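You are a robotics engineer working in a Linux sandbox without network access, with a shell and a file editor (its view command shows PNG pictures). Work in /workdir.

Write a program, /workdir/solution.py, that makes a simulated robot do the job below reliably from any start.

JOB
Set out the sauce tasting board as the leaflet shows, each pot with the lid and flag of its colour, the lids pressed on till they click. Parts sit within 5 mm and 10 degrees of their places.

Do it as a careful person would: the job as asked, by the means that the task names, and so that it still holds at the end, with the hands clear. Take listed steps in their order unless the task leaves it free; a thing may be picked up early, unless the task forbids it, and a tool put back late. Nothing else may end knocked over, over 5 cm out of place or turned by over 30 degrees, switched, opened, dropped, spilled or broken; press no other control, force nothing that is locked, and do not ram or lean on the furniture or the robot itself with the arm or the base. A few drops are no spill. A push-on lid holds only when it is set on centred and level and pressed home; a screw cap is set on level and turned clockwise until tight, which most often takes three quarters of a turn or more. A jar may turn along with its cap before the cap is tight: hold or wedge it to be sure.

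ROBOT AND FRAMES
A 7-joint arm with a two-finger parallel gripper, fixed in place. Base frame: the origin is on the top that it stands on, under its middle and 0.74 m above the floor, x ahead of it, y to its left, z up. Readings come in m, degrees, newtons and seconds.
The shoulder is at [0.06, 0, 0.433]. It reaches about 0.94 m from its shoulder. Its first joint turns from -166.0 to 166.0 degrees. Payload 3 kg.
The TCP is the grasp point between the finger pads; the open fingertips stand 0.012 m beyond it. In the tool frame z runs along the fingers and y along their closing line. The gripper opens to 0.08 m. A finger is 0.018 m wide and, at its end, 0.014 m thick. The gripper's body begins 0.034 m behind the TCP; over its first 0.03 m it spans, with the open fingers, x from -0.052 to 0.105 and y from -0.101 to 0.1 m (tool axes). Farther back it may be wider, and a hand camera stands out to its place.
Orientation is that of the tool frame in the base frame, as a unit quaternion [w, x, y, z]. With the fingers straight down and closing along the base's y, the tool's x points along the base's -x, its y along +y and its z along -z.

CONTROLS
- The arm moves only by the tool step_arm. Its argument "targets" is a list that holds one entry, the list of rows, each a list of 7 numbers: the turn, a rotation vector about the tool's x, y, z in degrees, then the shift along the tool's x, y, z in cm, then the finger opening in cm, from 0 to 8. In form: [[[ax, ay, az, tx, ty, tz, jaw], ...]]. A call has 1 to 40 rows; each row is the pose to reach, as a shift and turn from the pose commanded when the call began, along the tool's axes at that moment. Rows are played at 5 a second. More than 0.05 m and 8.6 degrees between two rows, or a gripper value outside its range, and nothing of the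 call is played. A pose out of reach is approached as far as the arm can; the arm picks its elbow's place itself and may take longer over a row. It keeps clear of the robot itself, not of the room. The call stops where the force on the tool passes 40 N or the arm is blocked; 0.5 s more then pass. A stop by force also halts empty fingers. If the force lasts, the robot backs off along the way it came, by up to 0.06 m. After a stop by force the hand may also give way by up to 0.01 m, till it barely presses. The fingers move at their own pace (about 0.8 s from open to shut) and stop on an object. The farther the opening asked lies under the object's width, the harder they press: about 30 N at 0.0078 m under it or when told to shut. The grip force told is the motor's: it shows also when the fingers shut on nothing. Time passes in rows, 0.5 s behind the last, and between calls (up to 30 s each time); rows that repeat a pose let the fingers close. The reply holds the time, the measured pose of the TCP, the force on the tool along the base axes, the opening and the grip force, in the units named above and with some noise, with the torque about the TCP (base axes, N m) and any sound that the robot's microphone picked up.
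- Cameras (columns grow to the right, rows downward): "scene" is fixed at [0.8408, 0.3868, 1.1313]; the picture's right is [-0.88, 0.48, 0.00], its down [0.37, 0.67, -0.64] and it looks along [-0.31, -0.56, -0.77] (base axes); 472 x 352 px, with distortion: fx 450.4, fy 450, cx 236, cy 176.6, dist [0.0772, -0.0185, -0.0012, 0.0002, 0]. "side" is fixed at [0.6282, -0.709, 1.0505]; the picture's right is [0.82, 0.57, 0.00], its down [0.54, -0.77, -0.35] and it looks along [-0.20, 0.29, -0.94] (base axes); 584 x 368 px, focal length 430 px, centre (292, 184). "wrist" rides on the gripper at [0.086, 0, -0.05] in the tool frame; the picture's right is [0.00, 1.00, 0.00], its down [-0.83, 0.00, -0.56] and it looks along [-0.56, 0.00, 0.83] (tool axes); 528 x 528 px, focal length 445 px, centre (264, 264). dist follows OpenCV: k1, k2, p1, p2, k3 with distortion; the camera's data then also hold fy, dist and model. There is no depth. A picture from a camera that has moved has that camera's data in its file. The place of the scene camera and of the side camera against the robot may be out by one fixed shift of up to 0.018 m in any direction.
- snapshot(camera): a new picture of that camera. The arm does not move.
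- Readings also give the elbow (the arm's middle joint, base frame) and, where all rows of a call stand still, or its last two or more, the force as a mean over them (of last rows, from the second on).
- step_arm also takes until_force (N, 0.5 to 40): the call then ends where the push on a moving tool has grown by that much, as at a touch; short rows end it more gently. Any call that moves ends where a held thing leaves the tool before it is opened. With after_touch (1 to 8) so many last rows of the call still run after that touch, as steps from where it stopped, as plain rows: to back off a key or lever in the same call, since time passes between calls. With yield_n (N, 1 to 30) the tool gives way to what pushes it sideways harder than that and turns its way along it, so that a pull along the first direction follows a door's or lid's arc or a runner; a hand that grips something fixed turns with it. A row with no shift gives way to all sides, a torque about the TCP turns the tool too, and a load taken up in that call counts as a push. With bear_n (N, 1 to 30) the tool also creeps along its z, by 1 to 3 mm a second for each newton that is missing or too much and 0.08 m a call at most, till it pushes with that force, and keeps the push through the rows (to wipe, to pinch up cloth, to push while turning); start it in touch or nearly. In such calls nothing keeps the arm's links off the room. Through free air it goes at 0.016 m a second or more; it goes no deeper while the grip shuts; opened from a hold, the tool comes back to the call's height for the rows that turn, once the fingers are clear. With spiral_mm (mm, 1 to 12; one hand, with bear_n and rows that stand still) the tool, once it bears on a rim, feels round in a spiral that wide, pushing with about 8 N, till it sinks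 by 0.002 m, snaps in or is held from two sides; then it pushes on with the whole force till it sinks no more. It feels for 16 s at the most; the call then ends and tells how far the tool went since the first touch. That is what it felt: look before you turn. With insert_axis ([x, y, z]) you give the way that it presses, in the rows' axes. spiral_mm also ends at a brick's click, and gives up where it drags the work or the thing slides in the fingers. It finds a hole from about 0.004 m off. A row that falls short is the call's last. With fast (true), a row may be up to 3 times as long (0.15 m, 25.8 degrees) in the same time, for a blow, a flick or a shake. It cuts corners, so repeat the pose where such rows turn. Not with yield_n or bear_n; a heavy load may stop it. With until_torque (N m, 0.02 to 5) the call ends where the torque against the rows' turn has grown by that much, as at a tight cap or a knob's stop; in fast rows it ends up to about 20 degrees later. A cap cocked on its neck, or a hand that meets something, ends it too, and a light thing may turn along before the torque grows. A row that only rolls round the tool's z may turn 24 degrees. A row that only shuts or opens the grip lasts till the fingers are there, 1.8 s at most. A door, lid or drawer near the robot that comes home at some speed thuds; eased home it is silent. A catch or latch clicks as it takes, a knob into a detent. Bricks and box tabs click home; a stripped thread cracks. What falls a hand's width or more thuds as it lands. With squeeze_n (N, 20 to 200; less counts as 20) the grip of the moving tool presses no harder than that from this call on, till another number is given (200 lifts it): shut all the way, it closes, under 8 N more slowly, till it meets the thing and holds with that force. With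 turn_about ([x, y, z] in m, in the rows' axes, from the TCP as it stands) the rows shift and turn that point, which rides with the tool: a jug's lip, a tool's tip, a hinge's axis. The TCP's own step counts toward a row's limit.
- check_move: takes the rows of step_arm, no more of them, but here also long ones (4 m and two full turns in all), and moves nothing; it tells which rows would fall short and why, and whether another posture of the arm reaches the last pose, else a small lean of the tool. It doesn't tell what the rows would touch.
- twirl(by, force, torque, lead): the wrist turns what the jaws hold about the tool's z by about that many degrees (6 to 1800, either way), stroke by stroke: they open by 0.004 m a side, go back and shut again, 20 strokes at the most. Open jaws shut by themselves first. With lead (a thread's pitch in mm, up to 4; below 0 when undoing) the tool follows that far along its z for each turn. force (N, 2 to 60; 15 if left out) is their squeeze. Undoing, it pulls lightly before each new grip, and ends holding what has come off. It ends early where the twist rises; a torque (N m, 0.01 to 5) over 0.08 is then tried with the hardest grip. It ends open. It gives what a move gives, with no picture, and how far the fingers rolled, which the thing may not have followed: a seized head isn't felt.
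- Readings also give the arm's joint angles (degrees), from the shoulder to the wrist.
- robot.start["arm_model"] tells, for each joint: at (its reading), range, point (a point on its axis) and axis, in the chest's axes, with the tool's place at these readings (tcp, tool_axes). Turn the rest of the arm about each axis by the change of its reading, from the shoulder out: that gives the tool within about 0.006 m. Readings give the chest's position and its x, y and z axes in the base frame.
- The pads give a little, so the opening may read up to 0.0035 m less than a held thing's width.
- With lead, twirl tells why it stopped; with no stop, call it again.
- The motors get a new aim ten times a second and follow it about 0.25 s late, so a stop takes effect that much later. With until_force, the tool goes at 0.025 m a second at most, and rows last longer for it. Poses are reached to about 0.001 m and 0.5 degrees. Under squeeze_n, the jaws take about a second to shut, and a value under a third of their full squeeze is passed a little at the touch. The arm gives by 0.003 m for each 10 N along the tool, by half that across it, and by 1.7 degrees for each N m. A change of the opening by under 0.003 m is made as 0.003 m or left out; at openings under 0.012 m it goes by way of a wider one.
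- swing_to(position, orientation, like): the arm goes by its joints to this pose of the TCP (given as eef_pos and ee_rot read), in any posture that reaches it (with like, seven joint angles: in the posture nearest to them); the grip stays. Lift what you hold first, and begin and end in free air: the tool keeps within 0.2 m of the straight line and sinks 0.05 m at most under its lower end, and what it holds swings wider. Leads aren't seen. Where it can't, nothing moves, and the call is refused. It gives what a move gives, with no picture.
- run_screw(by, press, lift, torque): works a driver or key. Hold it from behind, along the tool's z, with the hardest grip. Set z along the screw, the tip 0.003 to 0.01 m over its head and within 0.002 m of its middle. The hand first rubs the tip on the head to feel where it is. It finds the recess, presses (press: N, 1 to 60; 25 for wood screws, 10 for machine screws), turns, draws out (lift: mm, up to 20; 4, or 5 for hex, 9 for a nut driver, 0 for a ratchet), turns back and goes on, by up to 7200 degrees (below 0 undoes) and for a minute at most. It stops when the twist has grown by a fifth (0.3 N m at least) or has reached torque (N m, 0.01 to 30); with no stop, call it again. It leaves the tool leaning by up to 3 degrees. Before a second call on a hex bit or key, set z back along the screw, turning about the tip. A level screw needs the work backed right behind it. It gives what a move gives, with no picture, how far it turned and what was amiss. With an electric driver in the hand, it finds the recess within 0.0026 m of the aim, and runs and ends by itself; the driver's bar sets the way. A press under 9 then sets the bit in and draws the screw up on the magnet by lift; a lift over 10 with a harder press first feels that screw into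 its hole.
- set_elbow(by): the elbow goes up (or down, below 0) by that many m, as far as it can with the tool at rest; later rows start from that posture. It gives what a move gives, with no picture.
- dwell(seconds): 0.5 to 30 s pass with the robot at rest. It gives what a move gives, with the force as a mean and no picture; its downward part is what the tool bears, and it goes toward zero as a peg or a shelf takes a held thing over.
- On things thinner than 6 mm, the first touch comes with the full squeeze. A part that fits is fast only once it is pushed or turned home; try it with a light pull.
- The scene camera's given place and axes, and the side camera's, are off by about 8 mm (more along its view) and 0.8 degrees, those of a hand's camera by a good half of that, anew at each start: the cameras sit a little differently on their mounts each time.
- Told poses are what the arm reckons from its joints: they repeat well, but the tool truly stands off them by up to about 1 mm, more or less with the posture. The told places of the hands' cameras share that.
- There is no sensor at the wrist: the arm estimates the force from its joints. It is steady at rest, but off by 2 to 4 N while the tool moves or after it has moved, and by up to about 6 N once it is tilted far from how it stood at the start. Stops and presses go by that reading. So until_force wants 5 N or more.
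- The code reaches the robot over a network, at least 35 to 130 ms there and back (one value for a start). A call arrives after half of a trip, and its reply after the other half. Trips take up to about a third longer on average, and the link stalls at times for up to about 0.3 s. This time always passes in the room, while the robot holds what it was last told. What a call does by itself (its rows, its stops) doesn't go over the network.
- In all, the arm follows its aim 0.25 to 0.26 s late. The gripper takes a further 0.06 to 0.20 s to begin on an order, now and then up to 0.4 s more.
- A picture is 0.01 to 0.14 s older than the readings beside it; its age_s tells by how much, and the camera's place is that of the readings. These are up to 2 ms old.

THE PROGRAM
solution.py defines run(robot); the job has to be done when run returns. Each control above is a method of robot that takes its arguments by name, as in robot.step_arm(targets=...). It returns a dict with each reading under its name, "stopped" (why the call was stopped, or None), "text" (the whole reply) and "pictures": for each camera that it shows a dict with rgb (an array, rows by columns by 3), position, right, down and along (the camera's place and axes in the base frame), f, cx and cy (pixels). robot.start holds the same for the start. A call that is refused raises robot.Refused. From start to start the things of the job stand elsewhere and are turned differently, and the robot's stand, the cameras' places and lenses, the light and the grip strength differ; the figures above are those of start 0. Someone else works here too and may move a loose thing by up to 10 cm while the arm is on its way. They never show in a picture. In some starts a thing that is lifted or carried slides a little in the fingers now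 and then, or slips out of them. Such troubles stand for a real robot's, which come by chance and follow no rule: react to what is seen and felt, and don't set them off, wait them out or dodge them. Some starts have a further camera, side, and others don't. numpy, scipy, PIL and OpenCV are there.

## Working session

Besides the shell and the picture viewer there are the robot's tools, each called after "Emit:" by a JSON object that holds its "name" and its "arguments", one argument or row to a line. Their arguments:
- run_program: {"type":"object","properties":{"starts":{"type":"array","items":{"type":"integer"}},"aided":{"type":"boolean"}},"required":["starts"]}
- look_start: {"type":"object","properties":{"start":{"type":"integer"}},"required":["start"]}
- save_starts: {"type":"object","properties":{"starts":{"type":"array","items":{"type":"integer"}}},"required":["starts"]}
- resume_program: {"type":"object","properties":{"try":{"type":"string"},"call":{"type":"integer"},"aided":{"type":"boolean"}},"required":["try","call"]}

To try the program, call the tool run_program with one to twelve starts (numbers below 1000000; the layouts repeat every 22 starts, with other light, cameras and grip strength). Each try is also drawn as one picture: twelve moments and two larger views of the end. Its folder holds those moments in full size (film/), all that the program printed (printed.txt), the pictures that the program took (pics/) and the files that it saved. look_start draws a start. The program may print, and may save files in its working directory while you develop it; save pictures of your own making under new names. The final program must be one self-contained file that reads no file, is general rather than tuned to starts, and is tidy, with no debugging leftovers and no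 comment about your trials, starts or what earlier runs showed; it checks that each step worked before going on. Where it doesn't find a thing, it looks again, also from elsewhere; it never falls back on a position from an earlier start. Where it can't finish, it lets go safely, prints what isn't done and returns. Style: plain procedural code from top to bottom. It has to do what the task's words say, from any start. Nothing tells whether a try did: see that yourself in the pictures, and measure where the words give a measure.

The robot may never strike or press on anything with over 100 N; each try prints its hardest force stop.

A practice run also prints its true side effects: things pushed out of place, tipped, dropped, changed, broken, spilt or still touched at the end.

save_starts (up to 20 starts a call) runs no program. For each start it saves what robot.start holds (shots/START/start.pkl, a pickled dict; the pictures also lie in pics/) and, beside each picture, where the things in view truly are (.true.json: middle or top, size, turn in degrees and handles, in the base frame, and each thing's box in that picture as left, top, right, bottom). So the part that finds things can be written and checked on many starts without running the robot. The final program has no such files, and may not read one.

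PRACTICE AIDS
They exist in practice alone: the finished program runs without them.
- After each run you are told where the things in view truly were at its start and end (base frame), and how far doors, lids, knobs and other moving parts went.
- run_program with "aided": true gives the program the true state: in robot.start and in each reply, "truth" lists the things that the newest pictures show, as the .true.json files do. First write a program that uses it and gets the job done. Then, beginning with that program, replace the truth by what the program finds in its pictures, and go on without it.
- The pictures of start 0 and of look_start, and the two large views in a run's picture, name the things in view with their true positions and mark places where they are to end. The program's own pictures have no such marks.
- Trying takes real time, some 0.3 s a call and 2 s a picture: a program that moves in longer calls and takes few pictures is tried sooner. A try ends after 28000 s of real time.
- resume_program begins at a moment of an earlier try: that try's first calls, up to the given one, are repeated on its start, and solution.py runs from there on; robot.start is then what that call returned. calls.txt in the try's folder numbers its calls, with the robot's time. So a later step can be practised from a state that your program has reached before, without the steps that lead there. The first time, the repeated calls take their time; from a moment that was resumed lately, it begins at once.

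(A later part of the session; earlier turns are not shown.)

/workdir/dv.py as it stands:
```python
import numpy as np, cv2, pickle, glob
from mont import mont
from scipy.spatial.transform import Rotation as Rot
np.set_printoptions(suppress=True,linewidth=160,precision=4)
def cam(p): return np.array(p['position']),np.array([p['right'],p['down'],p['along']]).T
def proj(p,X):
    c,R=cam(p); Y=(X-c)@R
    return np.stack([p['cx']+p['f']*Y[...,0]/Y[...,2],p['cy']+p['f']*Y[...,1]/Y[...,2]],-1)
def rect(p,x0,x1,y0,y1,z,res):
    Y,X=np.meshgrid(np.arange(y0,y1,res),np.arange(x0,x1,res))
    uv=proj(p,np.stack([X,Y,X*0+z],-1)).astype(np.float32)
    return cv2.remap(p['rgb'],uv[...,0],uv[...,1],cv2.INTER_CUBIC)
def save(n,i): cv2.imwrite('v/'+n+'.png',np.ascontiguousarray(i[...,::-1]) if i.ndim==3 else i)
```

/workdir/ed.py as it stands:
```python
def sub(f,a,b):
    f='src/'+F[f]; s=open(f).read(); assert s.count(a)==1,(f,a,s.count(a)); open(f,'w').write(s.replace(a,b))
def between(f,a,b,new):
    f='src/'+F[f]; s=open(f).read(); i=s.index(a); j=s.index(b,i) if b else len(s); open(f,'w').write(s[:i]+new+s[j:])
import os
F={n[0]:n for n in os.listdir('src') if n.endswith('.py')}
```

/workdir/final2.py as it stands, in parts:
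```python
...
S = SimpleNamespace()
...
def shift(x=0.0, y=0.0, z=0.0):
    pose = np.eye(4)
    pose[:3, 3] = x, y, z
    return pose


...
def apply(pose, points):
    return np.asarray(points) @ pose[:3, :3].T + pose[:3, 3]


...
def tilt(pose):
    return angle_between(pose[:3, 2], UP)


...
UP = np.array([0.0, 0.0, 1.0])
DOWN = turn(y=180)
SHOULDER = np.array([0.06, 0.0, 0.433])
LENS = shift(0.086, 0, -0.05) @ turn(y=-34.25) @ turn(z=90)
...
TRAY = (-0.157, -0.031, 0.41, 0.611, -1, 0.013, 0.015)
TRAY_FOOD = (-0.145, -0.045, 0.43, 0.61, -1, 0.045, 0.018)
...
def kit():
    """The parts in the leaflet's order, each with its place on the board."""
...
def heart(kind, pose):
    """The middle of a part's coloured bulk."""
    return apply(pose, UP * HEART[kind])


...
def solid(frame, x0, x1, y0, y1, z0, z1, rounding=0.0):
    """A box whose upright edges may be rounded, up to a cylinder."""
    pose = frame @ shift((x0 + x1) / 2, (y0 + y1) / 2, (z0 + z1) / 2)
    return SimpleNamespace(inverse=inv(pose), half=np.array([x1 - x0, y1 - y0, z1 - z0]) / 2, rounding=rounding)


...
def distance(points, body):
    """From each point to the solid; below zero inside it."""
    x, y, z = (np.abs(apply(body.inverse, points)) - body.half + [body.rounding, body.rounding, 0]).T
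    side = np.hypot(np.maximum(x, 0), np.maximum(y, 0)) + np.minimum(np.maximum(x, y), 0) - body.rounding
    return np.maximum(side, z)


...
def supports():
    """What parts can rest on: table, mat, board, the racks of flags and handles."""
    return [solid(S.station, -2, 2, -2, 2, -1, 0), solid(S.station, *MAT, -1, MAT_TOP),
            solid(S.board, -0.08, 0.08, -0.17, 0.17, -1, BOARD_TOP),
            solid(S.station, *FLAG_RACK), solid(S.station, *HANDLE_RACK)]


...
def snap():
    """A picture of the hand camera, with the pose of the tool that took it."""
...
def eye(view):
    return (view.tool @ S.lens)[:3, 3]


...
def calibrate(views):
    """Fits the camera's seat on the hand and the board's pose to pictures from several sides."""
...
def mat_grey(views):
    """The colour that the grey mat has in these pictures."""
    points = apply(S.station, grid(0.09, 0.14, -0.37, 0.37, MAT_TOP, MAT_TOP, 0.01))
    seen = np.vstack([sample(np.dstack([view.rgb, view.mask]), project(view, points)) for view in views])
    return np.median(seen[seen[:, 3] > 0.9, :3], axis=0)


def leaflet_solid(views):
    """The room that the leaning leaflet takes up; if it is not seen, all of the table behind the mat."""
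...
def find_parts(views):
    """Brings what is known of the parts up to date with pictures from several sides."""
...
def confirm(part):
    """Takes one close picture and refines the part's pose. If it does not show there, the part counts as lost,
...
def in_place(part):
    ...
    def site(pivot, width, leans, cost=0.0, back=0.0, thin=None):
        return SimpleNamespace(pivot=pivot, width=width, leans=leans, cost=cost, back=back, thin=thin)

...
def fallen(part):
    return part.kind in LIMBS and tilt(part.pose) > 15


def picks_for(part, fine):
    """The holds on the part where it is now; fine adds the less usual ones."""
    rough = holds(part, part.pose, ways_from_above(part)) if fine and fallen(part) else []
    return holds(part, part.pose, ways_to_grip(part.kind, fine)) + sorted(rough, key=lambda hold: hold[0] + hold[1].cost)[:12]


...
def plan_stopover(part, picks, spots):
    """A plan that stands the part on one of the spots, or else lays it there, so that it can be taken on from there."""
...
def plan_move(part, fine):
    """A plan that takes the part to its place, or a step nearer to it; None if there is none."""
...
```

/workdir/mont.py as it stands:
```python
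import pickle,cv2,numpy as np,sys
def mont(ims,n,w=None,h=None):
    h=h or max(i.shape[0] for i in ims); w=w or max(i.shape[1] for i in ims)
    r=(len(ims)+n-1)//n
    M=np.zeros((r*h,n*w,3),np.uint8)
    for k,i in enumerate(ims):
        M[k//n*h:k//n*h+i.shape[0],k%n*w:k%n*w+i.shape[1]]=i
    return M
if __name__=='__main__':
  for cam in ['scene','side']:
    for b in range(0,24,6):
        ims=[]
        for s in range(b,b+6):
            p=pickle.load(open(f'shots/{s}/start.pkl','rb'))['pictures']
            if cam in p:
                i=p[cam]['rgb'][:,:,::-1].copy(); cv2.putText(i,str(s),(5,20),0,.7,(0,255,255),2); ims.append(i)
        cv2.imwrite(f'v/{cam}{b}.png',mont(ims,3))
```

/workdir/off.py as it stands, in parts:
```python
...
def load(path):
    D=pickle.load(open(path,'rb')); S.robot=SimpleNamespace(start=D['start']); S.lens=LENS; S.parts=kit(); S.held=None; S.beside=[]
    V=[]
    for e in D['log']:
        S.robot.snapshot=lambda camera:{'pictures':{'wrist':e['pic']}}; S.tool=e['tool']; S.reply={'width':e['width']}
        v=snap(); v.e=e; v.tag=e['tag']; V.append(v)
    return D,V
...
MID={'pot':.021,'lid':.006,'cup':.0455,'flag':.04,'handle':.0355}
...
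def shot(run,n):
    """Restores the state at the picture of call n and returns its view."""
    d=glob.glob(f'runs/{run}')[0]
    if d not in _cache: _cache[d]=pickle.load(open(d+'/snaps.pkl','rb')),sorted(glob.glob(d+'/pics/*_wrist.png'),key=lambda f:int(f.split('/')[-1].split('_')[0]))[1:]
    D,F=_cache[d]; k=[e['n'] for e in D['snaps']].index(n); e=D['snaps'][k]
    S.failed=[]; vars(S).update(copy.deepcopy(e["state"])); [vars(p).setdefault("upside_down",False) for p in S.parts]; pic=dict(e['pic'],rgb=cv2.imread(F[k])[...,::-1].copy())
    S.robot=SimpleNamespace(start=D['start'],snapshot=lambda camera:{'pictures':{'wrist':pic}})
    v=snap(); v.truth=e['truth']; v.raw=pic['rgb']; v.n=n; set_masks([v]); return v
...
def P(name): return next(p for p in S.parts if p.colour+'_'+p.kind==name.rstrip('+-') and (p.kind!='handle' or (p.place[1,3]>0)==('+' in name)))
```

```bash
cd /workdir && sed -n 1,31p src/f_plan.py; sed -n '/^def fallen/,$p' src/f_plan.py
```

```text
# ---------------------------------------------------------------- choosing a grip

def grip_sites(kind, fine):
    """Where the fingers can close on a part, and how far the hand may lean there.

    back: the grasp point stays that far short. thin: the part's axis along which the fingertips have only that much room.
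    """
    def site(pivot, width, leans, cost=0.0, back=0.0, thin=None):
        return SimpleNamespace(pivot=pivot, width=width, leans=leans, cost=cost, back=back, thin=thin)

    further = []
    if kind == "pot":
        usual = [site(shift(z=0.034), 0.051, (0, 135)), site(shift(z=0.043), 0.051, (0, 60), 1)]
        further = [site(shift(z=z), 0.051, (0, 135), 2, 0.006) for z in (0.028, 0.038)]
    elif kind == "cup":
        usual = [site(shift(z=0.057), 0.046, (0, 70)), site(shift(z=0.047), 0.046, (0, 140), 1, 0.002)]
        further = [site(shift(z=z), 0.046, (0, 150), 2, 0.006) for z in (0.02, 0.032, 0.047)]
    elif kind == "lid":
        usual = [site(shift(z=0.0073), 0.058, (0, 35), thin=(2, 0.0045))]
        further = [site(shift(z=0.0095), 0.058, (0, 45), 2, thin=(2, 0.0045))]
    elif kind == "flag":
        usual = [site(shift(z=0.069) @ turn(z=90), 0.004, (0, 70))]
        usual += [site(shift(z=0.06), 0.035, (30, 65), 3, thin=(0, 0.001))]
    else:
        legs = [shift(x, 0, 0.032) @ turn(z=90) for x in (-0.04, 0.04)]
        usual = [site(shift(z=0.064) @ turn(x=roll), 0.013, (0, 0)) for roll in range(-48, 49, 6)]
        usual += [site(shift(z=0.064) @ turn(x=roll), 0.013, (1, 25), 2.5, 0.002) for roll in range(-48, 49, 12)]
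        usual += [site(leg, 0.008, (36, 70), 4, thin=(1, 0.004)) for leg in legs]
    return usual + further if fine else usual


def fallen(part):
    return part.kind in LIMBS and tilt(part.pose) > 15


def picks_for(part, fine):
    """The holds on the part where it is now; fine adds the less usual ones."""
    rough = holds(part, part.pose, ways_from_above(part)) if fine and fallen(part) else []
    return holds(part, part.pose, ways_to_grip(part.kind, fine)) + sorted(rough, key=lambda hold: hold[0] + hold[1].cost)[:12]


def in_the_way(part, pose):
    """The other parts that take up the room of this one at that pose."""
    return [other for other in S.parts if other is not part and other.pose is not None and not in_place(other)
            and gaps(apply(pose, FILLING[part.kind]), part_solids(other.kind, other.pose)).min() < 0]


def plan_transfer(part, picks, stop=None):
    """The easiest of the picks with which the part can be put at the stop, else at its place; None if there is none."""
    final = stop is None
    target = S.board @ part.place if final else stop
    puts = holds(part, target, [way for _, way, _ in picks], 0.03) if picks and not in_the_way(part, target) else []
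    return cheapest(SimpleNamespace(part=part, way=way, grip=spin @ way.pose, target=target @ last_spin @ inv(spin),
                                    cost=way.cost + (way.blind if final else 4) + cost + last_cost,
                                    put=insert if final else set_down)
                    for cost, way, spin in picks for last_cost, last_way, last_spin in puts if last_way is way)


def cheapest(plans):
    return min((plan for plan in plans if plan and plan.cost < np.inf), key=lambda plan: plan.cost, default=None)


def free_spots(part, keep_off=SHOULDER):
    """Roomy spots on the mat that lie well within reach, if possible far from a point; first those near to the part."""
    spots = apply(S.station, grid(MAT[0] + 0.04, MAT[1] - 0.05, MAT[2] + 0.04, MAT[3] - 0.04, MAT_TOP, MAT_TOP, 0.01))
    room = np.min([distance(spots + 0.004 * UP, body) for body in obstacles(but=part)[2:]], axis=0)
    awkward = (norm((spots - SHOULDER)[:, :2], axis=1) - 0.48) ** 2 + np.maximum(0, 0.18 - norm(spots - keep_off, axis=1))
    merit, best = np.where(room > 0.033, np.minimum(room, 0.085) - awkward, -np.inf), []
    for pull in (0.15, 0.15, 0, 0, 0):
        if merit.max() > -np.inf:
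            best.append(spots[np.argmax(merit - pull * norm(spots - part.pose[:3, 3], axis=1))])
            merit[norm(spots - best[-1], axis=1) < 0.07] = -np.inf
    return best


def resting_at(spot, kind, attitude):
    points = apply(attitude, FILLING[kind])
    return shift(*spot - [*(points.min(0) + points.max(0))[:2] / 2, points[:, 2].min()]) @ attitude


def plan_stopover(part, picks, spots):
    """A plan that stands the part on one of the spots, or else lays it there, so that it can be taken on from there."""
    upright, ways = [np.eye(4)] * (part.kind in ROUND), ways_to_grip(part.kind, False)
    lies = part.kind == "flag" or fallen(part) or part.kind in LYING and tilt(part.pose) > 40
    lying = [turn(z=heading) @ LYING[part.kind] for heading in range(0, 360, 30) if lies]
    plans = []
    for choices in (upright, lying):
        for spot in spots:
            for attitude in choices:
                stop = carried = resting_at(spot, part.kind, attitude)
                if fallen(part):
                    heading = bearing_of(stop[:3, 2]) - bearing_of(part.pose[:3, 2])
                    carried = resting_at(spot + 0.005 * UP, part.kind, turn(z=heading) @ part.pose)
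                clear = gaps(apply(stop, FILLING[part.kind]), obstacles(but=part)[2:]).min() > 0.004
                plan = clear and plan_transfer(part, picks, carried)
                later = holds(part, stop, ways) if plan else []
                standing = later and upright and choices is lying and plan_transfer(part, later, shift(*spot))
                onward = cheapest([plan_transfer(part, later), standing])
                if onward:
                    plan.cost += onward.cost + 2 * apart(part.pose, stop)
                    plans.append(plan)
            if choices is lying and any(plan.cost < (20 if part.kind in LIMBS else 15) for plan in plans):
                break
        if plans:
            break
    return cheapest(plans)


def tipping(way):
    """Tool poses that turn a held lid over about the origin; none if this grip does not allow it.

    The lid's edge is pressed on the mat and drawn along until the lid stands. It stays so while the hand leans back,
    and then the hand's lean forward tips it well past upright.
    """
    held = shift(z=-0.0053) @ way.pose
    lean = np.degrees(np.arcsin(held[2, 0]))
    steps = ((-0.024, 0.03, 55), (-0.022, 0.025, 55), (-0.008, 0.025, 55), (0.002, 0.024, 5), (0, 0.04, 5), (-0.01, 0.04, 48))
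    return [shift(x, 0, z) @ turn(y=angle - lean) @ held for x, z, angle in steps if lean < -10]


def plan_turning(lid, picks):
    """A plan that turns an upside-down lid over on a free spot."""
    plans = []
    for cost, way, spin in picks:
        steps = [SimpleNamespace(**{**vars(way), "pose": pose}) for pose in tipping(way)]
        for spot in free_spots(lid) * bool(steps):
            for last_cost, _, heading in holds(lid, shift(*spot), steps[:1]):
                target = shift(*spot) @ heading
                if gaps(swept(hand(way.opening), [target @ step.pose for step in steps]), obstacles(but=lid)[2:]).min() > 0.005:
                    plans.append(SimpleNamespace(part=lid, way=way, grip=spin @ way.pose, target=target,
                                                 cost=way.cost + cost + last_cost + 4, put=turn_over))
    return cheapest(plans)


def plan_move(part, fine):
    """A plan that takes the part to its place, or a step nearer to it; None if there is none."""
    picks = picks_for(part, fine)
    direct = plan_turning(part, picks) if part.upside_down else plan_transfer(part, picks)
    if direct and (direct.cost < 8 or part.upside_down) or not picks:
        return direct
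    return cheapest([direct, plan_stopover(part, picks, free_spots(part))])


def plan_swap(part):
    """For a fallen handle that can only be put into the other one's place: the first step of letting them change places."""
    twin = partner(part, part.kind)
    if not twin or twin.pose is None or not fallen(part):
        return None
    swap_places(part)
    present, twin.pose = twin.pose, None
    aside = plan_stopover(part, picks_for(part, True), free_spots(part))
    twin.pose = present
    if not aside:
        swap_places(part)
    return aside and (plan_move(twin, False) or aside)


def plan_clearing(part):
    """A plan that sets aside the nearest loose part that keeps the hand from this one or from its place."""
    centre = heart(part.kind, part.pose)
    loose = [(norm(heart(other.kind, other.pose) - [centre, heart(part.kind, S.board @ part.place)], axis=1).min(), other)
             for other in S.parts if other is not part and other.pose is not None and not in_place(other)]
    for away, other in sorted(loose, key=first_item):
        plan = away < 0.14 and plan_stopover(other, picks_for(other, fallen(other)), free_spots(other, centre))
        if plan:
            return plan
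    return None
```

```bash
cd /workdir && sed -n '/^def snap/,/^def set_masks/p' src/c_see.py | head -150; grep -n "LYING\|^HEART\|^BODIES\|^RIMS\|^FILLING" -A1 src/a_base.py | cut -c1-170; cat runs/029_start302/pics/059_wrist.json
```

```text
def snap():
    """A picture of the hand camera, with the pose of the tool that took it."""
    picture, tool = S.robot.snapshot(camera="wrist")["pictures"]["wrist"], S.tool.copy()
    axes = np.array([picture["right"], picture["down"], picture["along"]]).T
    tool[:3, :3] = Rotation.from_matrix(axes @ LENS[:3, :3].T).as_matrix()
    rgb = cv2.GaussianBlur(picture["rgb"].astype(np.float32), (0, 0), 0.8)
    return SimpleNamespace(rgb=rgb, tone=np.sqrt(rgb + 4) @ TONE_MIX, tool=tool, width=S.reply["width"], maps={},
                           f=picture["f"], centre=np.array([picture["cx"], picture["cy"]]) - 0.5)


def look_at(target, heading, slant, away):
    """A picture of the target from the nearest direction that the arm can take, in a list; empty if there is none."""
    tools, costs = [], []
    for swerve in range(-180, 180, 15):
        for tip in (0, -10, 10, -20, 20):
            tool = turn(z=heading + swerve) @ DOWN @ turn(y=34 - slant - tip)
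            tools.append(shift(*target - apply(tool @ LENS, UP * away)) @ tool)
            costs.append((swerve / 60) ** 2 + (tip / 20) ** 2)
    costs, solids = 3 * postures(tools)[1] + costs, obstacles()
    S.jaw = S.jaw if S.held else 0.08
    for k in np.argsort(costs):
        if costs[k] < np.inf and gaps(apply(tools[k], hand(0.08)), solids).min() > 0.04:
            travel(tools[k])
            return [snap()]
    return []


def eye(view):
    return (view.tool @ S.lens)[:3, 3]


def project(view, points):
    local = apply(inv(view.tool @ S.lens), points)
    return view.centre + view.f * local[..., :2] / np.maximum(local[..., 2:], 1e-2)


def sample(image, pixels):
    sheet = pixels.reshape(-1, *pixels.shape[-2:]).astype(np.float32, copy=False)
    values = cv2.remap(image, sheet, None, cv2.INTER_LINEAR, borderMode=cv2.BORDER_REPLICATE)
    return values.reshape(pixels.shape[:-1] + image.shape[2:])


def set_masks(views, hides=lambda view, part: False):
128:BODIES = {"pot": [cone(0.0188, 0.02305, 0.0012, 0.0335), cone(0.02, 0.0255, 0, 0.042)],
129-          "lid": [cone(0.02895, 0.02905, 0, 0.0105)],
--
135:RIMS = {"pot": (ring(0.0195), ring(0.02305, 0.0335)), "lid": (ring(0.029), ring(0.029, 0.0105)),
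136-        "cup": (ring(0.0185), ring(0.021, 0.06))}
--
138:LYING = {"pot": turn(y=82.5), "cup": turn(y=85.7), "flag": turn(y=90), "handle": turn(x=87.3)}
139:HEART = {"pot": 0.028, "lid": 0.007, "cup": 0.04, "flag": 0.064, "handle": 0.064}
140:FILLING = {kind: np.vstack([(1 - share) * body + share * np.roll(body, len(body) // 2 + 1, 0)
141-                            for body in bodies + [STICKS] * (kind == "cup") for share in (0, 0.2, 0.4)])
{"position": [0.4711, -0.4882, 0.3609], "right": [0.5868, -0.8097, 0.002], "down": [-0.7336, -0.5306, 0.4246], "along": [-0.3427, -0.2507, -0.9053], "f": 444.8, "cx": 264.0, "cy": 264.0, "age_s": 0.041}
```

```bash
cd /workdir && sed -n '/^def set_masks/,$p' src/c_see.py | grep -v '^$' | head -230
```

```text
def set_masks(views, hides=lambda view, part: False):
    """Marks where each picture is hidden neither by the fingers nor by the parts that count as hiding."""
    for view in views:
        bodies = [apply(view.tool, finger) for finger in fingers(view.width)]
        for part in S.parts:
            if part.pose is not None and hides(view, part):
                pose = view.tool @ inv(S.grip) if part is S.held else part.pose
                bodies += [apply(pose, body) for body in BODIES[part.kind] + [STICKS] * (part.kind == "cup")]
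        mask = np.ones(view.rgb.shape[:2], np.float32)
        for body in bodies:
            cv2.fillConvexPoly(mask, cv2.convexHull(project(view, body).round().astype(np.int32)), 0)
        view.mask = cv2.erode(mask, np.ones((7, 7)), borderValue=0)
def likeness(view, colour):
    """How much each pixel looks like the colour. Glare and clear walls leave the hue in linear light unchanged."""
    if colour not in view.maps:
        level = np.log((cv2.GaussianBlur(view.rgb, (0, 0), 1) + 12) / (S.grey + 12))
        red, green, blue = np.exp(2.2 * level).transpose(2, 0, 1)
        hue, vivid = np.degrees(np.arctan2(green - blue, red - green)), np.ptp(level, axis=2)
        for name, (middle, spread, pale, full) in HUES.items():
            off = ((hue - middle) / spread) ** 2
            view.maps[name] = np.exp(-off * off) * np.sqrt(np.clip((vivid - pale) / (full - pale), 0, 1))
        view.maps["black"] = np.clip(-1.2 - 3 * level[..., 1], 0, 1) * np.clip(1 + 12 * (level[..., 2] - level[..., 0]), 0, 1)
        view.maps["white"] = np.clip(5 * level[..., 2], 0, 1) * np.clip(2 - 10 * vivid, 0, 1)
    return view.maps[colour]
def agreement(views, colour, points):
    """The mean likeness of points in space over the pictures that show them, if two or more do."""
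    total = sum(sample(np.dstack([likeness(view, colour) * view.mask, view.mask]), project(view, points)) for view in views)
    return total[..., 0] / (total[..., 1] + 0.7) * (total[..., 1] > 1.5)
def edge_map(view, blur):
    """Edge strength (up to 1) times cosine and sine of twice the edge's direction."""
    if blur not in view.maps:
        smooth, scale = cv2.GaussianBlur(view.tone, (0, 0), blur), np.hypot(blur, 1) / 8
        gx, gy = (cv2.Sobel(smooth, cv2.CV_32F, *order, scale=scale) for order in ((1, 0), (0, 1)))
        xx, xy, yy = (gx * gx).sum(2), (gx * gy).sum(2), (gy * gy).sum(2)
        view.maps[blur] = np.dstack([xx - yy, 2 * xy]) / (xx + yy + 0.04)[..., None]
    return view.maps[blur]
def doubled(normals):
    return np.c_[normals[:, 0] ** 2 - normals[:, 1] ** 2, 2 * normals[:, 0] * normals[:, 1]]
# ---------------------------------------------------------------- fitting lines to edges
def loop_lines(corners, spacing):
    """Rows of point and direction along a closed line."""
    sides = np.roll(corners, -1, 0) - corners
    ends = np.cumsum(norm(sides, axis=1))
    count = max(8, int(ends[-1] / spacing))
    along = (np.arange(count) + 0.5) * ends[-1] / count
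    k = np.searchsorted(ends, along)
    ways = unit(sides[k])
    return np.hstack([corners[k] + sides[k] - ways * (ends[k] - along)[:, None], ways])
def rectangle(half_x, half_y):
    return np.array([[1, 1, 0], [-1, 1, 0], [-1, -1, 0], [1, -1, 0]]) * [half_x, half_y, 0]
def drawn(view, pose, lines):
    """Where the lines fall in the picture, and their normals there."""
    pixels, ahead = project(view, apply(pose, [lines[:, :3], lines[:, :3] + 1e-4 * lines[:, 3:]]))
    return pixels, unit(ahead - pixels)[:, ::-1] * [1, -1]
def find_edges(view, pose, lines, reach):
    """For line points with an edge within reach: the point, the edge's pixel, and the normal weighted by its clearness."""
    pixels, normals = drawn(view, pose, lines)
    steps = np.arange(-reach - 2, reach + 2.1, 0.5)
    beside = (normals[:, ::-1] * [1, -1])[:, None, None] * np.array([-2, -0.7, 0.7, 2])[:, None]
    spots = pixels[:, None, None] + normals[:, None, None] * steps[:, None, None] + beside
    profile = sample(view.tone, spots.reshape(len(lines), -1, 2)).reshape(len(lines), -1, 4, 3).mean(2)
    slope = norm(profile[:, 2:] - profile[:, :-2], axis=2)
    before, here, after, steps = slope[:, :-2], slope[:, 1:-1], slope[:, 2:], steps[2:-2]
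    clear = here ** 2 / (here ** 2 + 0.02) * ((here >= before) & (here > after))
    best = np.arange(len(lines)), (clear * np.sqrt(here) * np.exp(-(steps / reach) ** 2)).argmax(1)
    fraction = (before - after)[best] / np.minimum((before - 2 * here + after)[best], -1e-6) / 4
    edges = pixels + (steps[best[1]] + np.clip(fraction, -0.25, 0.25))[:, None] * normals
    keep = (sample(view.mask, pixels) > 0.9) & (clear[best] > 0.15)
    return lines[keep, :3], edges[keep], (normals * clear[best][:, None])[keep]
def misses(views, pose, edges):
    return np.concatenate([((project(view, apply(pose, points)) - pixels) * normals).sum(1)
                           for view, (points, pixels, normals) in zip(views, edges)])
def settle(model, views, pose, pivot, slack, reaches=(5, 4, 3, 2, 1.5)):
    """Pulls the lines that model(view, pose) gives onto edges, moving about the pivot by some slack (mm, degrees)."""
    values, stiff, start = np.zeros(6), 1 / np.array(slack, float) ** 2, inv(pivot) @ pose
    for reach in reaches:
        edges = [find_edges(view, pose, model(view, pose), reach) for view in views]
        for _ in range(2):
            left, *moved = (misses(views, pivot @ nudge(values + step) @ start, edges) for step in np.eye(7, 6, -1) * 0.01)
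            slope, trust = (np.array(moved) - left) / 0.01, 0.5 / (1 + (3 * left / reach) ** 2)
            values -= np.linalg.solve(slope * trust @ slope.T + np.diag(stiff), slope * trust @ left + stiff * values)
        pose = pivot @ nudge(values) @ start
    return pose
def on_edges(model, views, pose):
    """From 0 to 1: how much of the model's visible lines lies on edges."""
    total, count = 0, 15
    for view in views:
        pixels, normals = drawn(view, pose, model(view, pose))
        seen = sample(view.mask, pixels)
        total += (sample(edge_map(view, 1.0), pixels) * doubled(normals)).sum(1) @ seen
        count += seen.sum()
    return total / count
def best_slide(view, pose, lines, slides):
    """The pose after the slide that lays most of the lines on edges, and how many points then match."""
    seen = sample(edge_map(view, 1.5) * view.mask[..., None], project(view, apply(pose, lines[:, :3]) + slides[:, None]))
    match = (seen * doubled(drawn(view, pose, lines)[1])).sum((1, 2))
    return shift(*slides[match.argmax()]) @ pose, match.max()
def best_overlay(chart, cell, pattern, headings):
    """Lays pattern(turn) = (points, values) over a map, x down its rows; the best match and its pose from the corner."""
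    best = (0, None)
    for heading in headings:
        points, values = pattern(turn(z=heading))
        cells = (points[:, :2] / cell).round().astype(int)
        stencil = np.zeros((*np.ptp(cells, axis=0) + 1, *chart.shape[2:]), np.float32)
        np.add.at(stencil, tuple((cells - cells.min(0)).T), values)
        _, match, _, at = cv2.minMaxLoc(cv2.matchTemplate(chart, stencil, cv2.TM_CCORR))
        best = max(best, (match, shift(*(at[::-1] - cells.min(0)) * cell) @ turn(z=heading)), key=first_item)
    return best
def sheet_of(corner, rows, columns, cell, z):
    """The points of a map that starts at the corner's pose."""
    x, y = np.indices((rows, columns)) * cell
    return apply(corner, np.dstack([x, y, np.full_like(x, z)]))
# ---------------------------------------------------------------- the board and the leaflet
BOARD_LINES = np.vstack(
    [loop_lines(rectangle(0.08, 0.17), 0.005)]
    + [loop_lines(ring(0.0222) + [POT_ROW, y, 0], 0.003) for y in COLUMN.values()]
    + [loop_lines(rectangle(0.0022, 0.0053) + [FLAG_ROW, y, 0], 0.0015) for y in COLUMN.values()]
    + [loop_lines(ring(0.02) + [CUP_ROW, y, 0], 0.003) for y in CUP_COLUMN.values()]
    + [loop_lines(ring(0.0043) + [x, y, 0], 0.0015) for y in HANDLE_COLUMN for x in (-0.04, 0.04)]
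) + [0, 0, BOARD_TOP, 0, 0, 0]
def board_model(view, pose):
    return BOARD_LINES
def spot_board(centre, headings):
    """Looks down on a spot and searches the picture for the board's pattern of wells."""
    views = look_at(centre, bearing_of(centre), 8, 0.62)
    set_masks(views, lambda view, part: part is S.held)
    for view in views:
        corner = shift(*centre[:2] - 0.51)
        pixels = project(view, sheet_of(corner, 341, 341, 0.003, BOARD_TOP))
        edges = edge_map(SimpleNamespace(tone=sample(view.tone, pixels), maps={}), 0.8) * sample(view.mask, pixels)[..., None]
        match, pose = best_overlay(edges / len(BOARD_LINES), 0.003, lambda spin: (
            apply(spin, BOARD_LINES[:, :3]), -doubled(apply(spin, BOARD_LINES[:, 3:])[:, 1::-1])), headings)
        if pose is not None:
            return match, corner @ pose
    return 0, None
def calibrate(views):
    """Fits the camera's seat on the hand and the board's pose to pictures from several sides."""
    set_masks(views)
    slid = [best_slide(view, S.board, BOARD_LINES[::3], grid(-0.03, 0.03, -0.03, 0.03, -0.012, 0.012, 0.003)) for view in views]
    views = [view for view, (_, match) in zip(views, slid) if match > 40]
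    guesses = [pose for pose, match in slid if match > 40]
    board, values = S.board, np.zeros(10)
    if len(views) < 3:
        return False
    def errors(values):
        S.lens = LENS @ nudge(values)
        S.board = board @ nudge([*values[6:9], 0, 0, values[9]])
        return np.r_[misses(views, S.board, edges), values[:3] * 0.03, values[3:6] * 0.3, np.full(100, 0.4 * values[8])]
    for reach in (5, 4, 2, 1.5):
        edges = [find_edges(view, guess, BOARD_LINES, reach) for view, guess in zip(views, guesses)]
        values = least_squares(errors, values, loss="soft_l1", f_scale=reach / 5).x
        errors(values)
        guesses = [S.board] * len(views)
    return on_edges(board_model, views, S.board) > 0.5
def see_board(views, pivot):
    """The board's pose as these pictures show it, or None if it is not about where it was."""
    if not views:
        return None
    set_masks(views, lambda view, part: True)
    slid = max((best_slide(view, S.board, BOARD_LINES[::2], grid(-0.009, 0.009, -0.009, 0.009, 0, 0, 0.001))[::-1]
                for view in views), key=first_item)[1]
    poses = [settle(board_model, views, pose, pivot, [3, 3, 1.5, 0.1, 0.1, 1], (7, 5, 3, 2, 1.5)) for pose in (S.board, slid)]
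    match, pose = max(((on_edges(board_model, views, pose), pose) for pose in poses), key=first_item)
    return pose if match > 0.35 else None
def mat_grey(views):
    """The colour that the grey mat has in these pictures."""
    points = apply(S.station, grid(0.09, 0.14, -0.37, 0.37, MAT_TOP, MAT_TOP, 0.01))
    seen = np.vstack([sample(np.dstack([view.rgb, view.mask]), project(view, points)) for view in views])
    return np.median(seen[seen[:, 3] > 0.9, :3], axis=0)
def leaflet_solid(views):
    """The room that the leaning leaflet takes up; if it is not seen, all of the table behind the mat."""
    set_masks(views)
    corner = S.station @ shift(-0.5, -0.7)
    white = agreement(views, "white", sheet_of(corner, 125, 350, 0.004, 0.005))
    points = grid(-0.02, 0.02, -0.23, 0.23, 0, 0, 0.004)
    signs = np.where((points[:, 0] < 0) & (np.abs(points[:, 1]) < 0.21), 2, -2) / len(points)
    match, foot = best_overlay(white, 0.004, lambda spin: (apply(spin, points), signs), range(-40, 41))
    if match < 0.25:
        return solid(S.station, -0.5, -0.16, -0.3, 0.3, 0, 0.27)
    return solid(corner @ foot @ turn(y=-30), -0.15, 0.006, -0.218, 0.218, -0.01, 0.31)
```

```bash
cd /workdir && cat > cl.py <<'E'
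exec(open('off.py').read())
import json
def cview(run,k,width=.08):
    f=f'runs/{run}/pics/{k:03d}_wrist'; c=json.load(open(f+'.json')); c['rgb']=cv2.imread(f+'.png')[...,::-1].copy()
    cam=np.eye(4); cam[:3,:3]=Rotation.from_matrix(np.array([c['right'],c['down'],c['along']]).T).as_matrix(); cam[:3,3]=np.array(c['position'])-[-.0005,.0013,-.0004]
    S.tool=cam@inv(LENS); S.reply=dict(S.reply,width=width); S.robot.snapshot=lambda camera:{'pictures':{'wrist':c}}
    v=snap(); v.raw=c['rgb']; v.n=k; return v
def numbers(run): return sorted(int(f.split('/')[-1].split('_')[0]) for f in glob.glob(f'runs/{run}/pics/*_wrist.png'))
def station(run,board):
    shot('028_start50',307)
    S.parts,S.held,S.failed,S.lens,S.board,S.station=kit(),None,[],LENS,board,board
    ks=numbers(run)[2:11]; V=[cview(run,k) for k in ks]
    print(ks,calibrate(V)); S.station = shift(z=-S.board[2, 3]) @ S.board; S.grey = mat_grey(V)
    S.beside = [solid(S.station, *TRAY), solid(S.station, *TRAY_FOOD), leaflet_solid(V)]; find_parts(V); return V
def show(*kinds):
    for p in S.parts:
        if not kinds or p.kind in kinds: print(' ',p.colour,p.kind,'LOST' if p.pose is None else (apply(p.pose,UP*MID[p.kind])*1000).round(),p.pose is not None and round(tilt(p.pose)))
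_fit=fit
def verbose():
    global fit
    def fit(p,v,ps,r):
        s,q=_fit(p,v,ps,r)
        if q is not None: print('   fit',p.colour,p.kind,len(ps),round(s,2),(apply(q,UP*MID[p.kind])*1000).round(),round(tilt(q)))
        return s,q
E
cat > t74.py <<'E'
exec(open('cl.py').read())
run='029_start302'; print(numbers(run))
station(run,shift(.275,-.36)); show('pot','cup')
pickle.dump({k:v for k,v in vars(S).items() if k!='robot'},open('s302.pkl','wb'))
verbose(); p=P('orange_pot')
for ks in ([59,62,66],[76,79,83]):
    p.pose=None; V=[cview(run,k) for k in ks]; find_parts(V); show('pot')
    print('upside:'); fit(p,V,[shift(.32,-.655,.052)@DOWN],.006)
    if ks[0]==59:
        cview(run,71,.064); print('confirm',p.pose is not None and confirm(p),S.dbg)
E
python3 t74.py
```

```text
[0, 5, 8, 12, 17, 22, 25, 29, 32, 36, 39, 46, 59, 62, 66, 71, 76, 79, 83, 88, 95, 97, 103, 108, 116, 119, 124, 129, 141, 145, 148, 152, 159, 161, 165, 170, 176, 181, 185, 192, 196, 200, 207, 211, 216, 222, 226, 231, 237, 241, 246, 252, 256, 261, 267, 271, 276, 282, 286, 289, 292, 297, 301, 304, 307, 310, 313, 316, 321, 327, 331, 336, 342, 346, 350, 357, 361, 365, 371, 376, 380, 386, 390, 394, 401, 405, 409, 415, 420, 424, 430, 434, 438, 445, 449, 453, 462, 474, 478, 481, 486, 490, 493, 496, 499, 502, 505, 509, 516, 520, 523, 526, 530, 534, 537, 540, 543, 547, 550]
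[8, 12, 17, 22, 25, 29, 32, 36, 39] True
  yellow pot [ 488. -723.   31.] 0
  orange pot [ 348. -688.   31.] 0
  red pot [ 527. -570.   23.] 83
  green pot [ 238. -616.   31.] 0
  green cup [ 103. -701.   23.] 84
  orange cup [ 377. -600.   56.] 0
   fit orange cup 1 0.27 [ 378. -599.   57.] 0
   fit orange flag 1 0.2 [ 443. -464.   50.] 1
   fit orange pot 32 0.0 [ 321. -657.   33.] 15
   fit orange pot 32 -0.46 [ 320. -398.   21.] 4
   fit orange pot 32 -0.36 [ 231. -435.   49.] 8
   fit orange pot 32 -0.14 [ 378. -600.   74.] 16
   fit orange pot 32 -0.46 [ 227. -431.   17.] 7
   fit orange pot 32 -0.46 [ 311. -462.   45.] 10
   fit orange pot 32 -0.27 [ 327. -467.   34.] 85
   fit orange pot 32 -0.25 [ 320. -399.   41.] 6
   fit red pot 1 0.13 [ 527. -569.   23.] 83
   fit green pot 1 0.27 [ 238. -616.   31.] 2
  yellow pot [ 488. -723.   31.] 0
  orange pot [ 321. -657.   35.] 15
  red pot [ 527. -569.   23.] 83
  green pot [ 238. -616.   31.] 0
upside:
   fit orange pot 1 0.31 [ 323. -657.   29.] 179
confirm False -0.3205124434639736
   fit orange cup 1 0.26 [ 378. -599.   57.] 0
   fit yellow pot 1 0.23 [ 488. -723.   32.] 1
   fit orange pot 32 -0.46 [ 323. -658.   30.] 19
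   fit orange pot 32 -0.46 [ 320. -470.   21.] 4
   fit green pot 1 0.28 [ 238. -616.   31.] 2
   fit orange pot 149 0.28 [ 323. -657.   30.] 180
  yellow pot [ 488. -723.   31.] 0
  orange pot [ 323. -657.   31.] 180
  red pot [ 527. -569.   23.] 83
  green pot [ 238. -616.   31.] 0
upside:
   fit orange pot 1 0.28 [ 323. -657.   30.] 180
```

```bash
cd /workdir && python3 - <<'E'
import cv2
from dv import mont,save
ims=[]
for k in (170,176,192,207,222,237,252,267,282,321,336,462):
    i=cv2.resize(cv2.imread(f'runs/029_start302/pics/{k:03d}_wrist.png')[...,::-1],(330,330)); cv2.putText(i,str(k),(5,15),0,.5,(255,255,0)); ims.append(i)
save('a',mont(ims,4))
E
```

```text
(no output)
```

View /workdir/v/a.png

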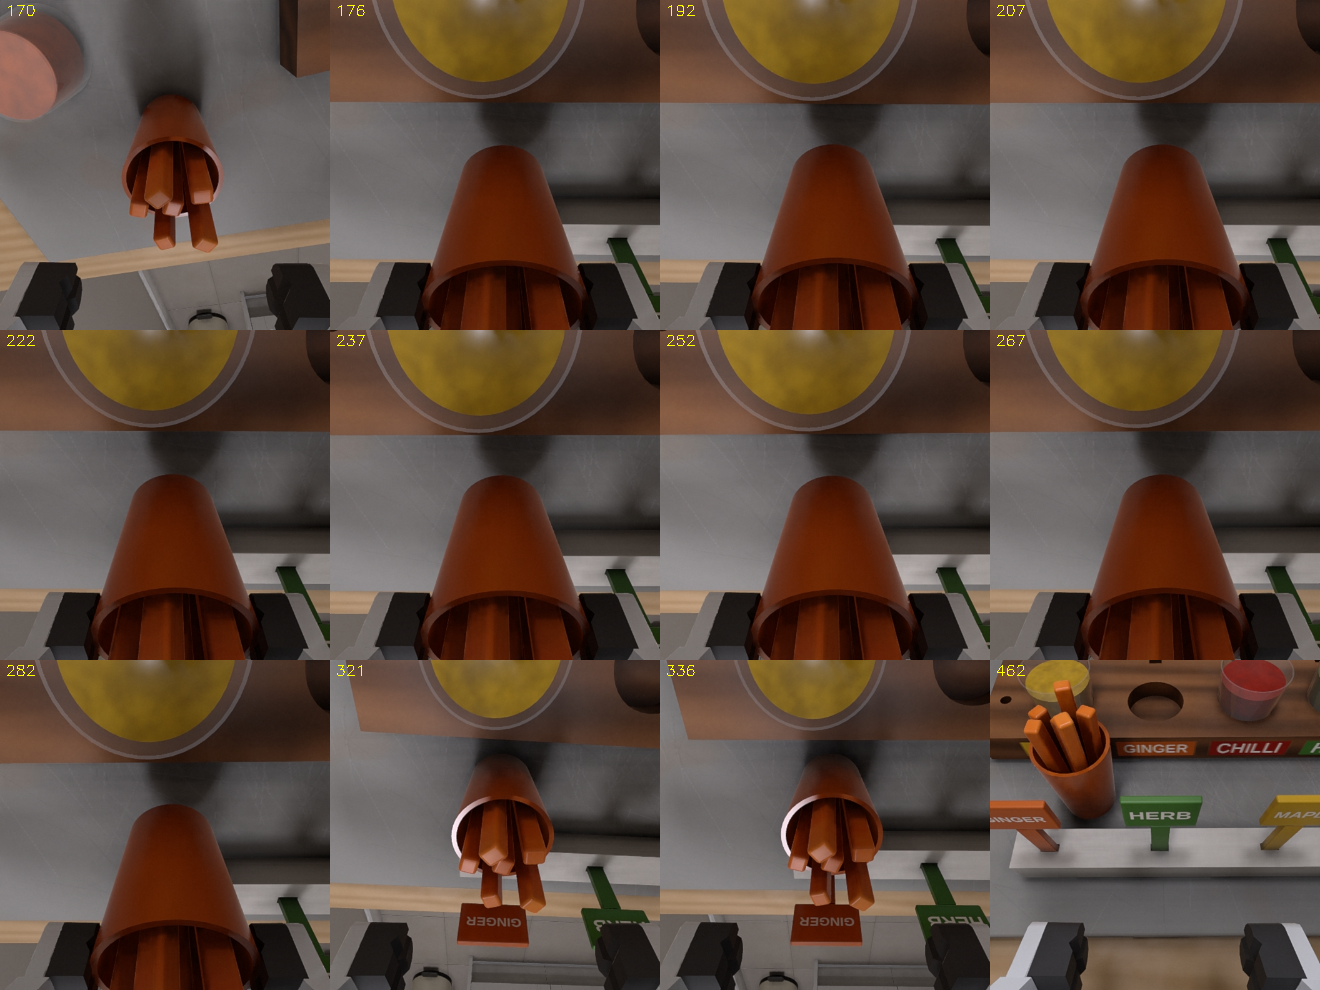

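```bash
cd /workdir && cat > e1.py <<'E'
exec(open('ed.py').read())
sub('f','''        further = [site(shift(z=z), 0.051, (0, 135), 2, 0.006) for z in (0.028, 0.038)]
''','''        further = [site(shift(z=z), 0.051, (0, 135), 2, 0.006) for z in (0.028, 0.038)]
        further += [site(shift(z=0.016), 0.049, (120, 144), 3)]
''')
sub('f','''def free_spots(part, keep_off=SHOULDER):
    """Roomy spots on the mat that lie well within reach, if possible far from a point; first those near to the part."""''',
'''def free_spots(part, keep_off=()):
    """Roomy spots on the mat that lie well within reach and away from the given points; first those near to the part."""''')
sub('f','''    awkward = (norm((spots - SHOULDER)[:, :2], axis=1) - 0.48) ** 2 + np.maximum(0, 0.18 - norm(spots - keep_off, axis=1))
''','''    for point in keep_off:
        room[norm(spots - point, axis=1) < 0.18] = 0
    awkward = (norm((spots - SHOULDER)[:, :2], axis=1) - 0.48) ** 2
''')
between('f','def plan_clearing',None,'''def movable_without(part, others):
    """Whether the part could be moved on if the others were not there."""
    poses = [other.pose for other in others]
    for other in others:
        other.pose = None
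    plan = plan_move(part, False) or plan_move(part, True)
    for other, pose in zip(others, poses):
        other.pose = pose
    return plan is not None


def plan_clearing(part):
    """A plan that sets aside a loose part that keeps the hand from this one or from its place."""
    ends = [heart(part.kind, pose) for pose in (part.pose, S.board @ part.place)]
    loose = [(norm(heart(other.kind, other.pose) - ends, axis=1).min(), other)
             for other in S.parts if other is not part and other.pose is not None and not in_place(other)]
    near = [other for away, other in sorted(loose, key=first_item) if away < 0.14]
    if not near or not movable_without(part, near):
        return None
    for other in sorted(near, key=lambda other: not movable_without(part, [other])):
        plan = plan_stopover(other, picks_for(other, fallen(other)), free_spots(other, ends))
        if plan:
            return plan
    return None
''')
E
python3 e1.py; cat t61.py; cat > t75.py <<'E'
exec(open('cl.py').read())
shot('028_start50',307); base=pickle.load(open('s302.pkl','rb'))
for xy in [(.323,-.657),(.25,-.72),(.42,-.68),(.39,-.5),(.39,-.36),(.39,-.22),(.3,-.78),(.5,-.6),(.13,-.62)]:
    vars(S).update(copy.deepcopy(base)); p=P('orange_pot')
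    for c in ('green','red','yellow'): q=P(c+'_pot'); q.pose=S.board@q.place
    z=.052 if distance(np.array([*xy,.005]),supports()[1])<0 else .042
    p.pose=shift(*xy,z)@DOWN; print(xy,z)
    for k in range(6):
        t=time.time(); pl=plan_move(p,False) or plan_move(p,True) or plan_clearing(p)
        if not pl: print('   none',round(time.time()-t)); break
        print('  ',pl.part.colour,pl.part.kind,pl.put.__name__,round(pl.cost,1),'lean',round(180-tilt(pl.part.pose@pl.grip)),round(180-tilt(pl.target@pl.grip)),(pl.target[:3,3]*1000).round(),'tilt',round(tilt(pl.target)),(pl.way.pose[:3,3]*1000).round(),round(time.time()-t),'s')
        pl.part.pose=pl.target
        if in_place(p): break
E
timeout 550 python3 t75.py
```

```text
exec(open('t14.py').read())
for a in sys.argv[1:]:
    run,nm,*n=a.split(':'); run=run.replace('_','_start'); n=max(e['n'] for e in shots(run) if e['n']<=int(n[0] if n else 9999)); v=shot(run,n); S.failed=[]; p=P(nm); believe(p,p.pose); t0=time.time(); o=[]
    if p.kind=='flag': S.parts=[q for q in S.parts if q.kind not in('cup','handle')]
    for k in range(7):
        pl=plan_move(p,False) or plan_move(p,True) or plan_swap(p) or plan_clearing(p)
        if not pl: o.append('NONE picks %d'%len(picks_for(p,True))); break
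        q=pl.part; o.append(f"{q.colour[0]+q.kind} {pl.put.__name__}{'FINE'*int(pl.way.fine)} w{pl.way.width*1e3:.0f}/{pl.way.opening*1e3:.0f} c{pl.cost:.1f}({180-tilt(q.pose@pl.grip):.0f},{180-tilt(pl.target@pl.grip):.0f})")
        t=pl.target
        if fallen(q) and pl.put is set_down: t=resting_at(np.r_[apply(t,UP*.04)[:2],.01],q.kind,turn(z=bearing_of(t[:3,2])-bearing_of(LYING[q.kind][:3,2]))@LYING[q.kind])
        believe(q,t)
        if pl.put is turn_over: q.upside_down=False
        if in_place(p): break
    print(a,' | '.join(o),f'{time.time()-t0:.0f}s')
(0.323, -0.657) 0.052
   none 12
(0.25, -0.72) 0.052
   none 14
(0.42, -0.68) 0.052
   none 7
(0.39, -0.5) 0.052
   none 8
(0.39, -0.36) 0.052
   none 4
(0.39, -0.22) 0.052
   none 7
(0.3, -0.78) 0.042
   none 8
(0.5, -0.6) 0.042
   none 9
(0.13, -0.62) 0.042
   none 14
```

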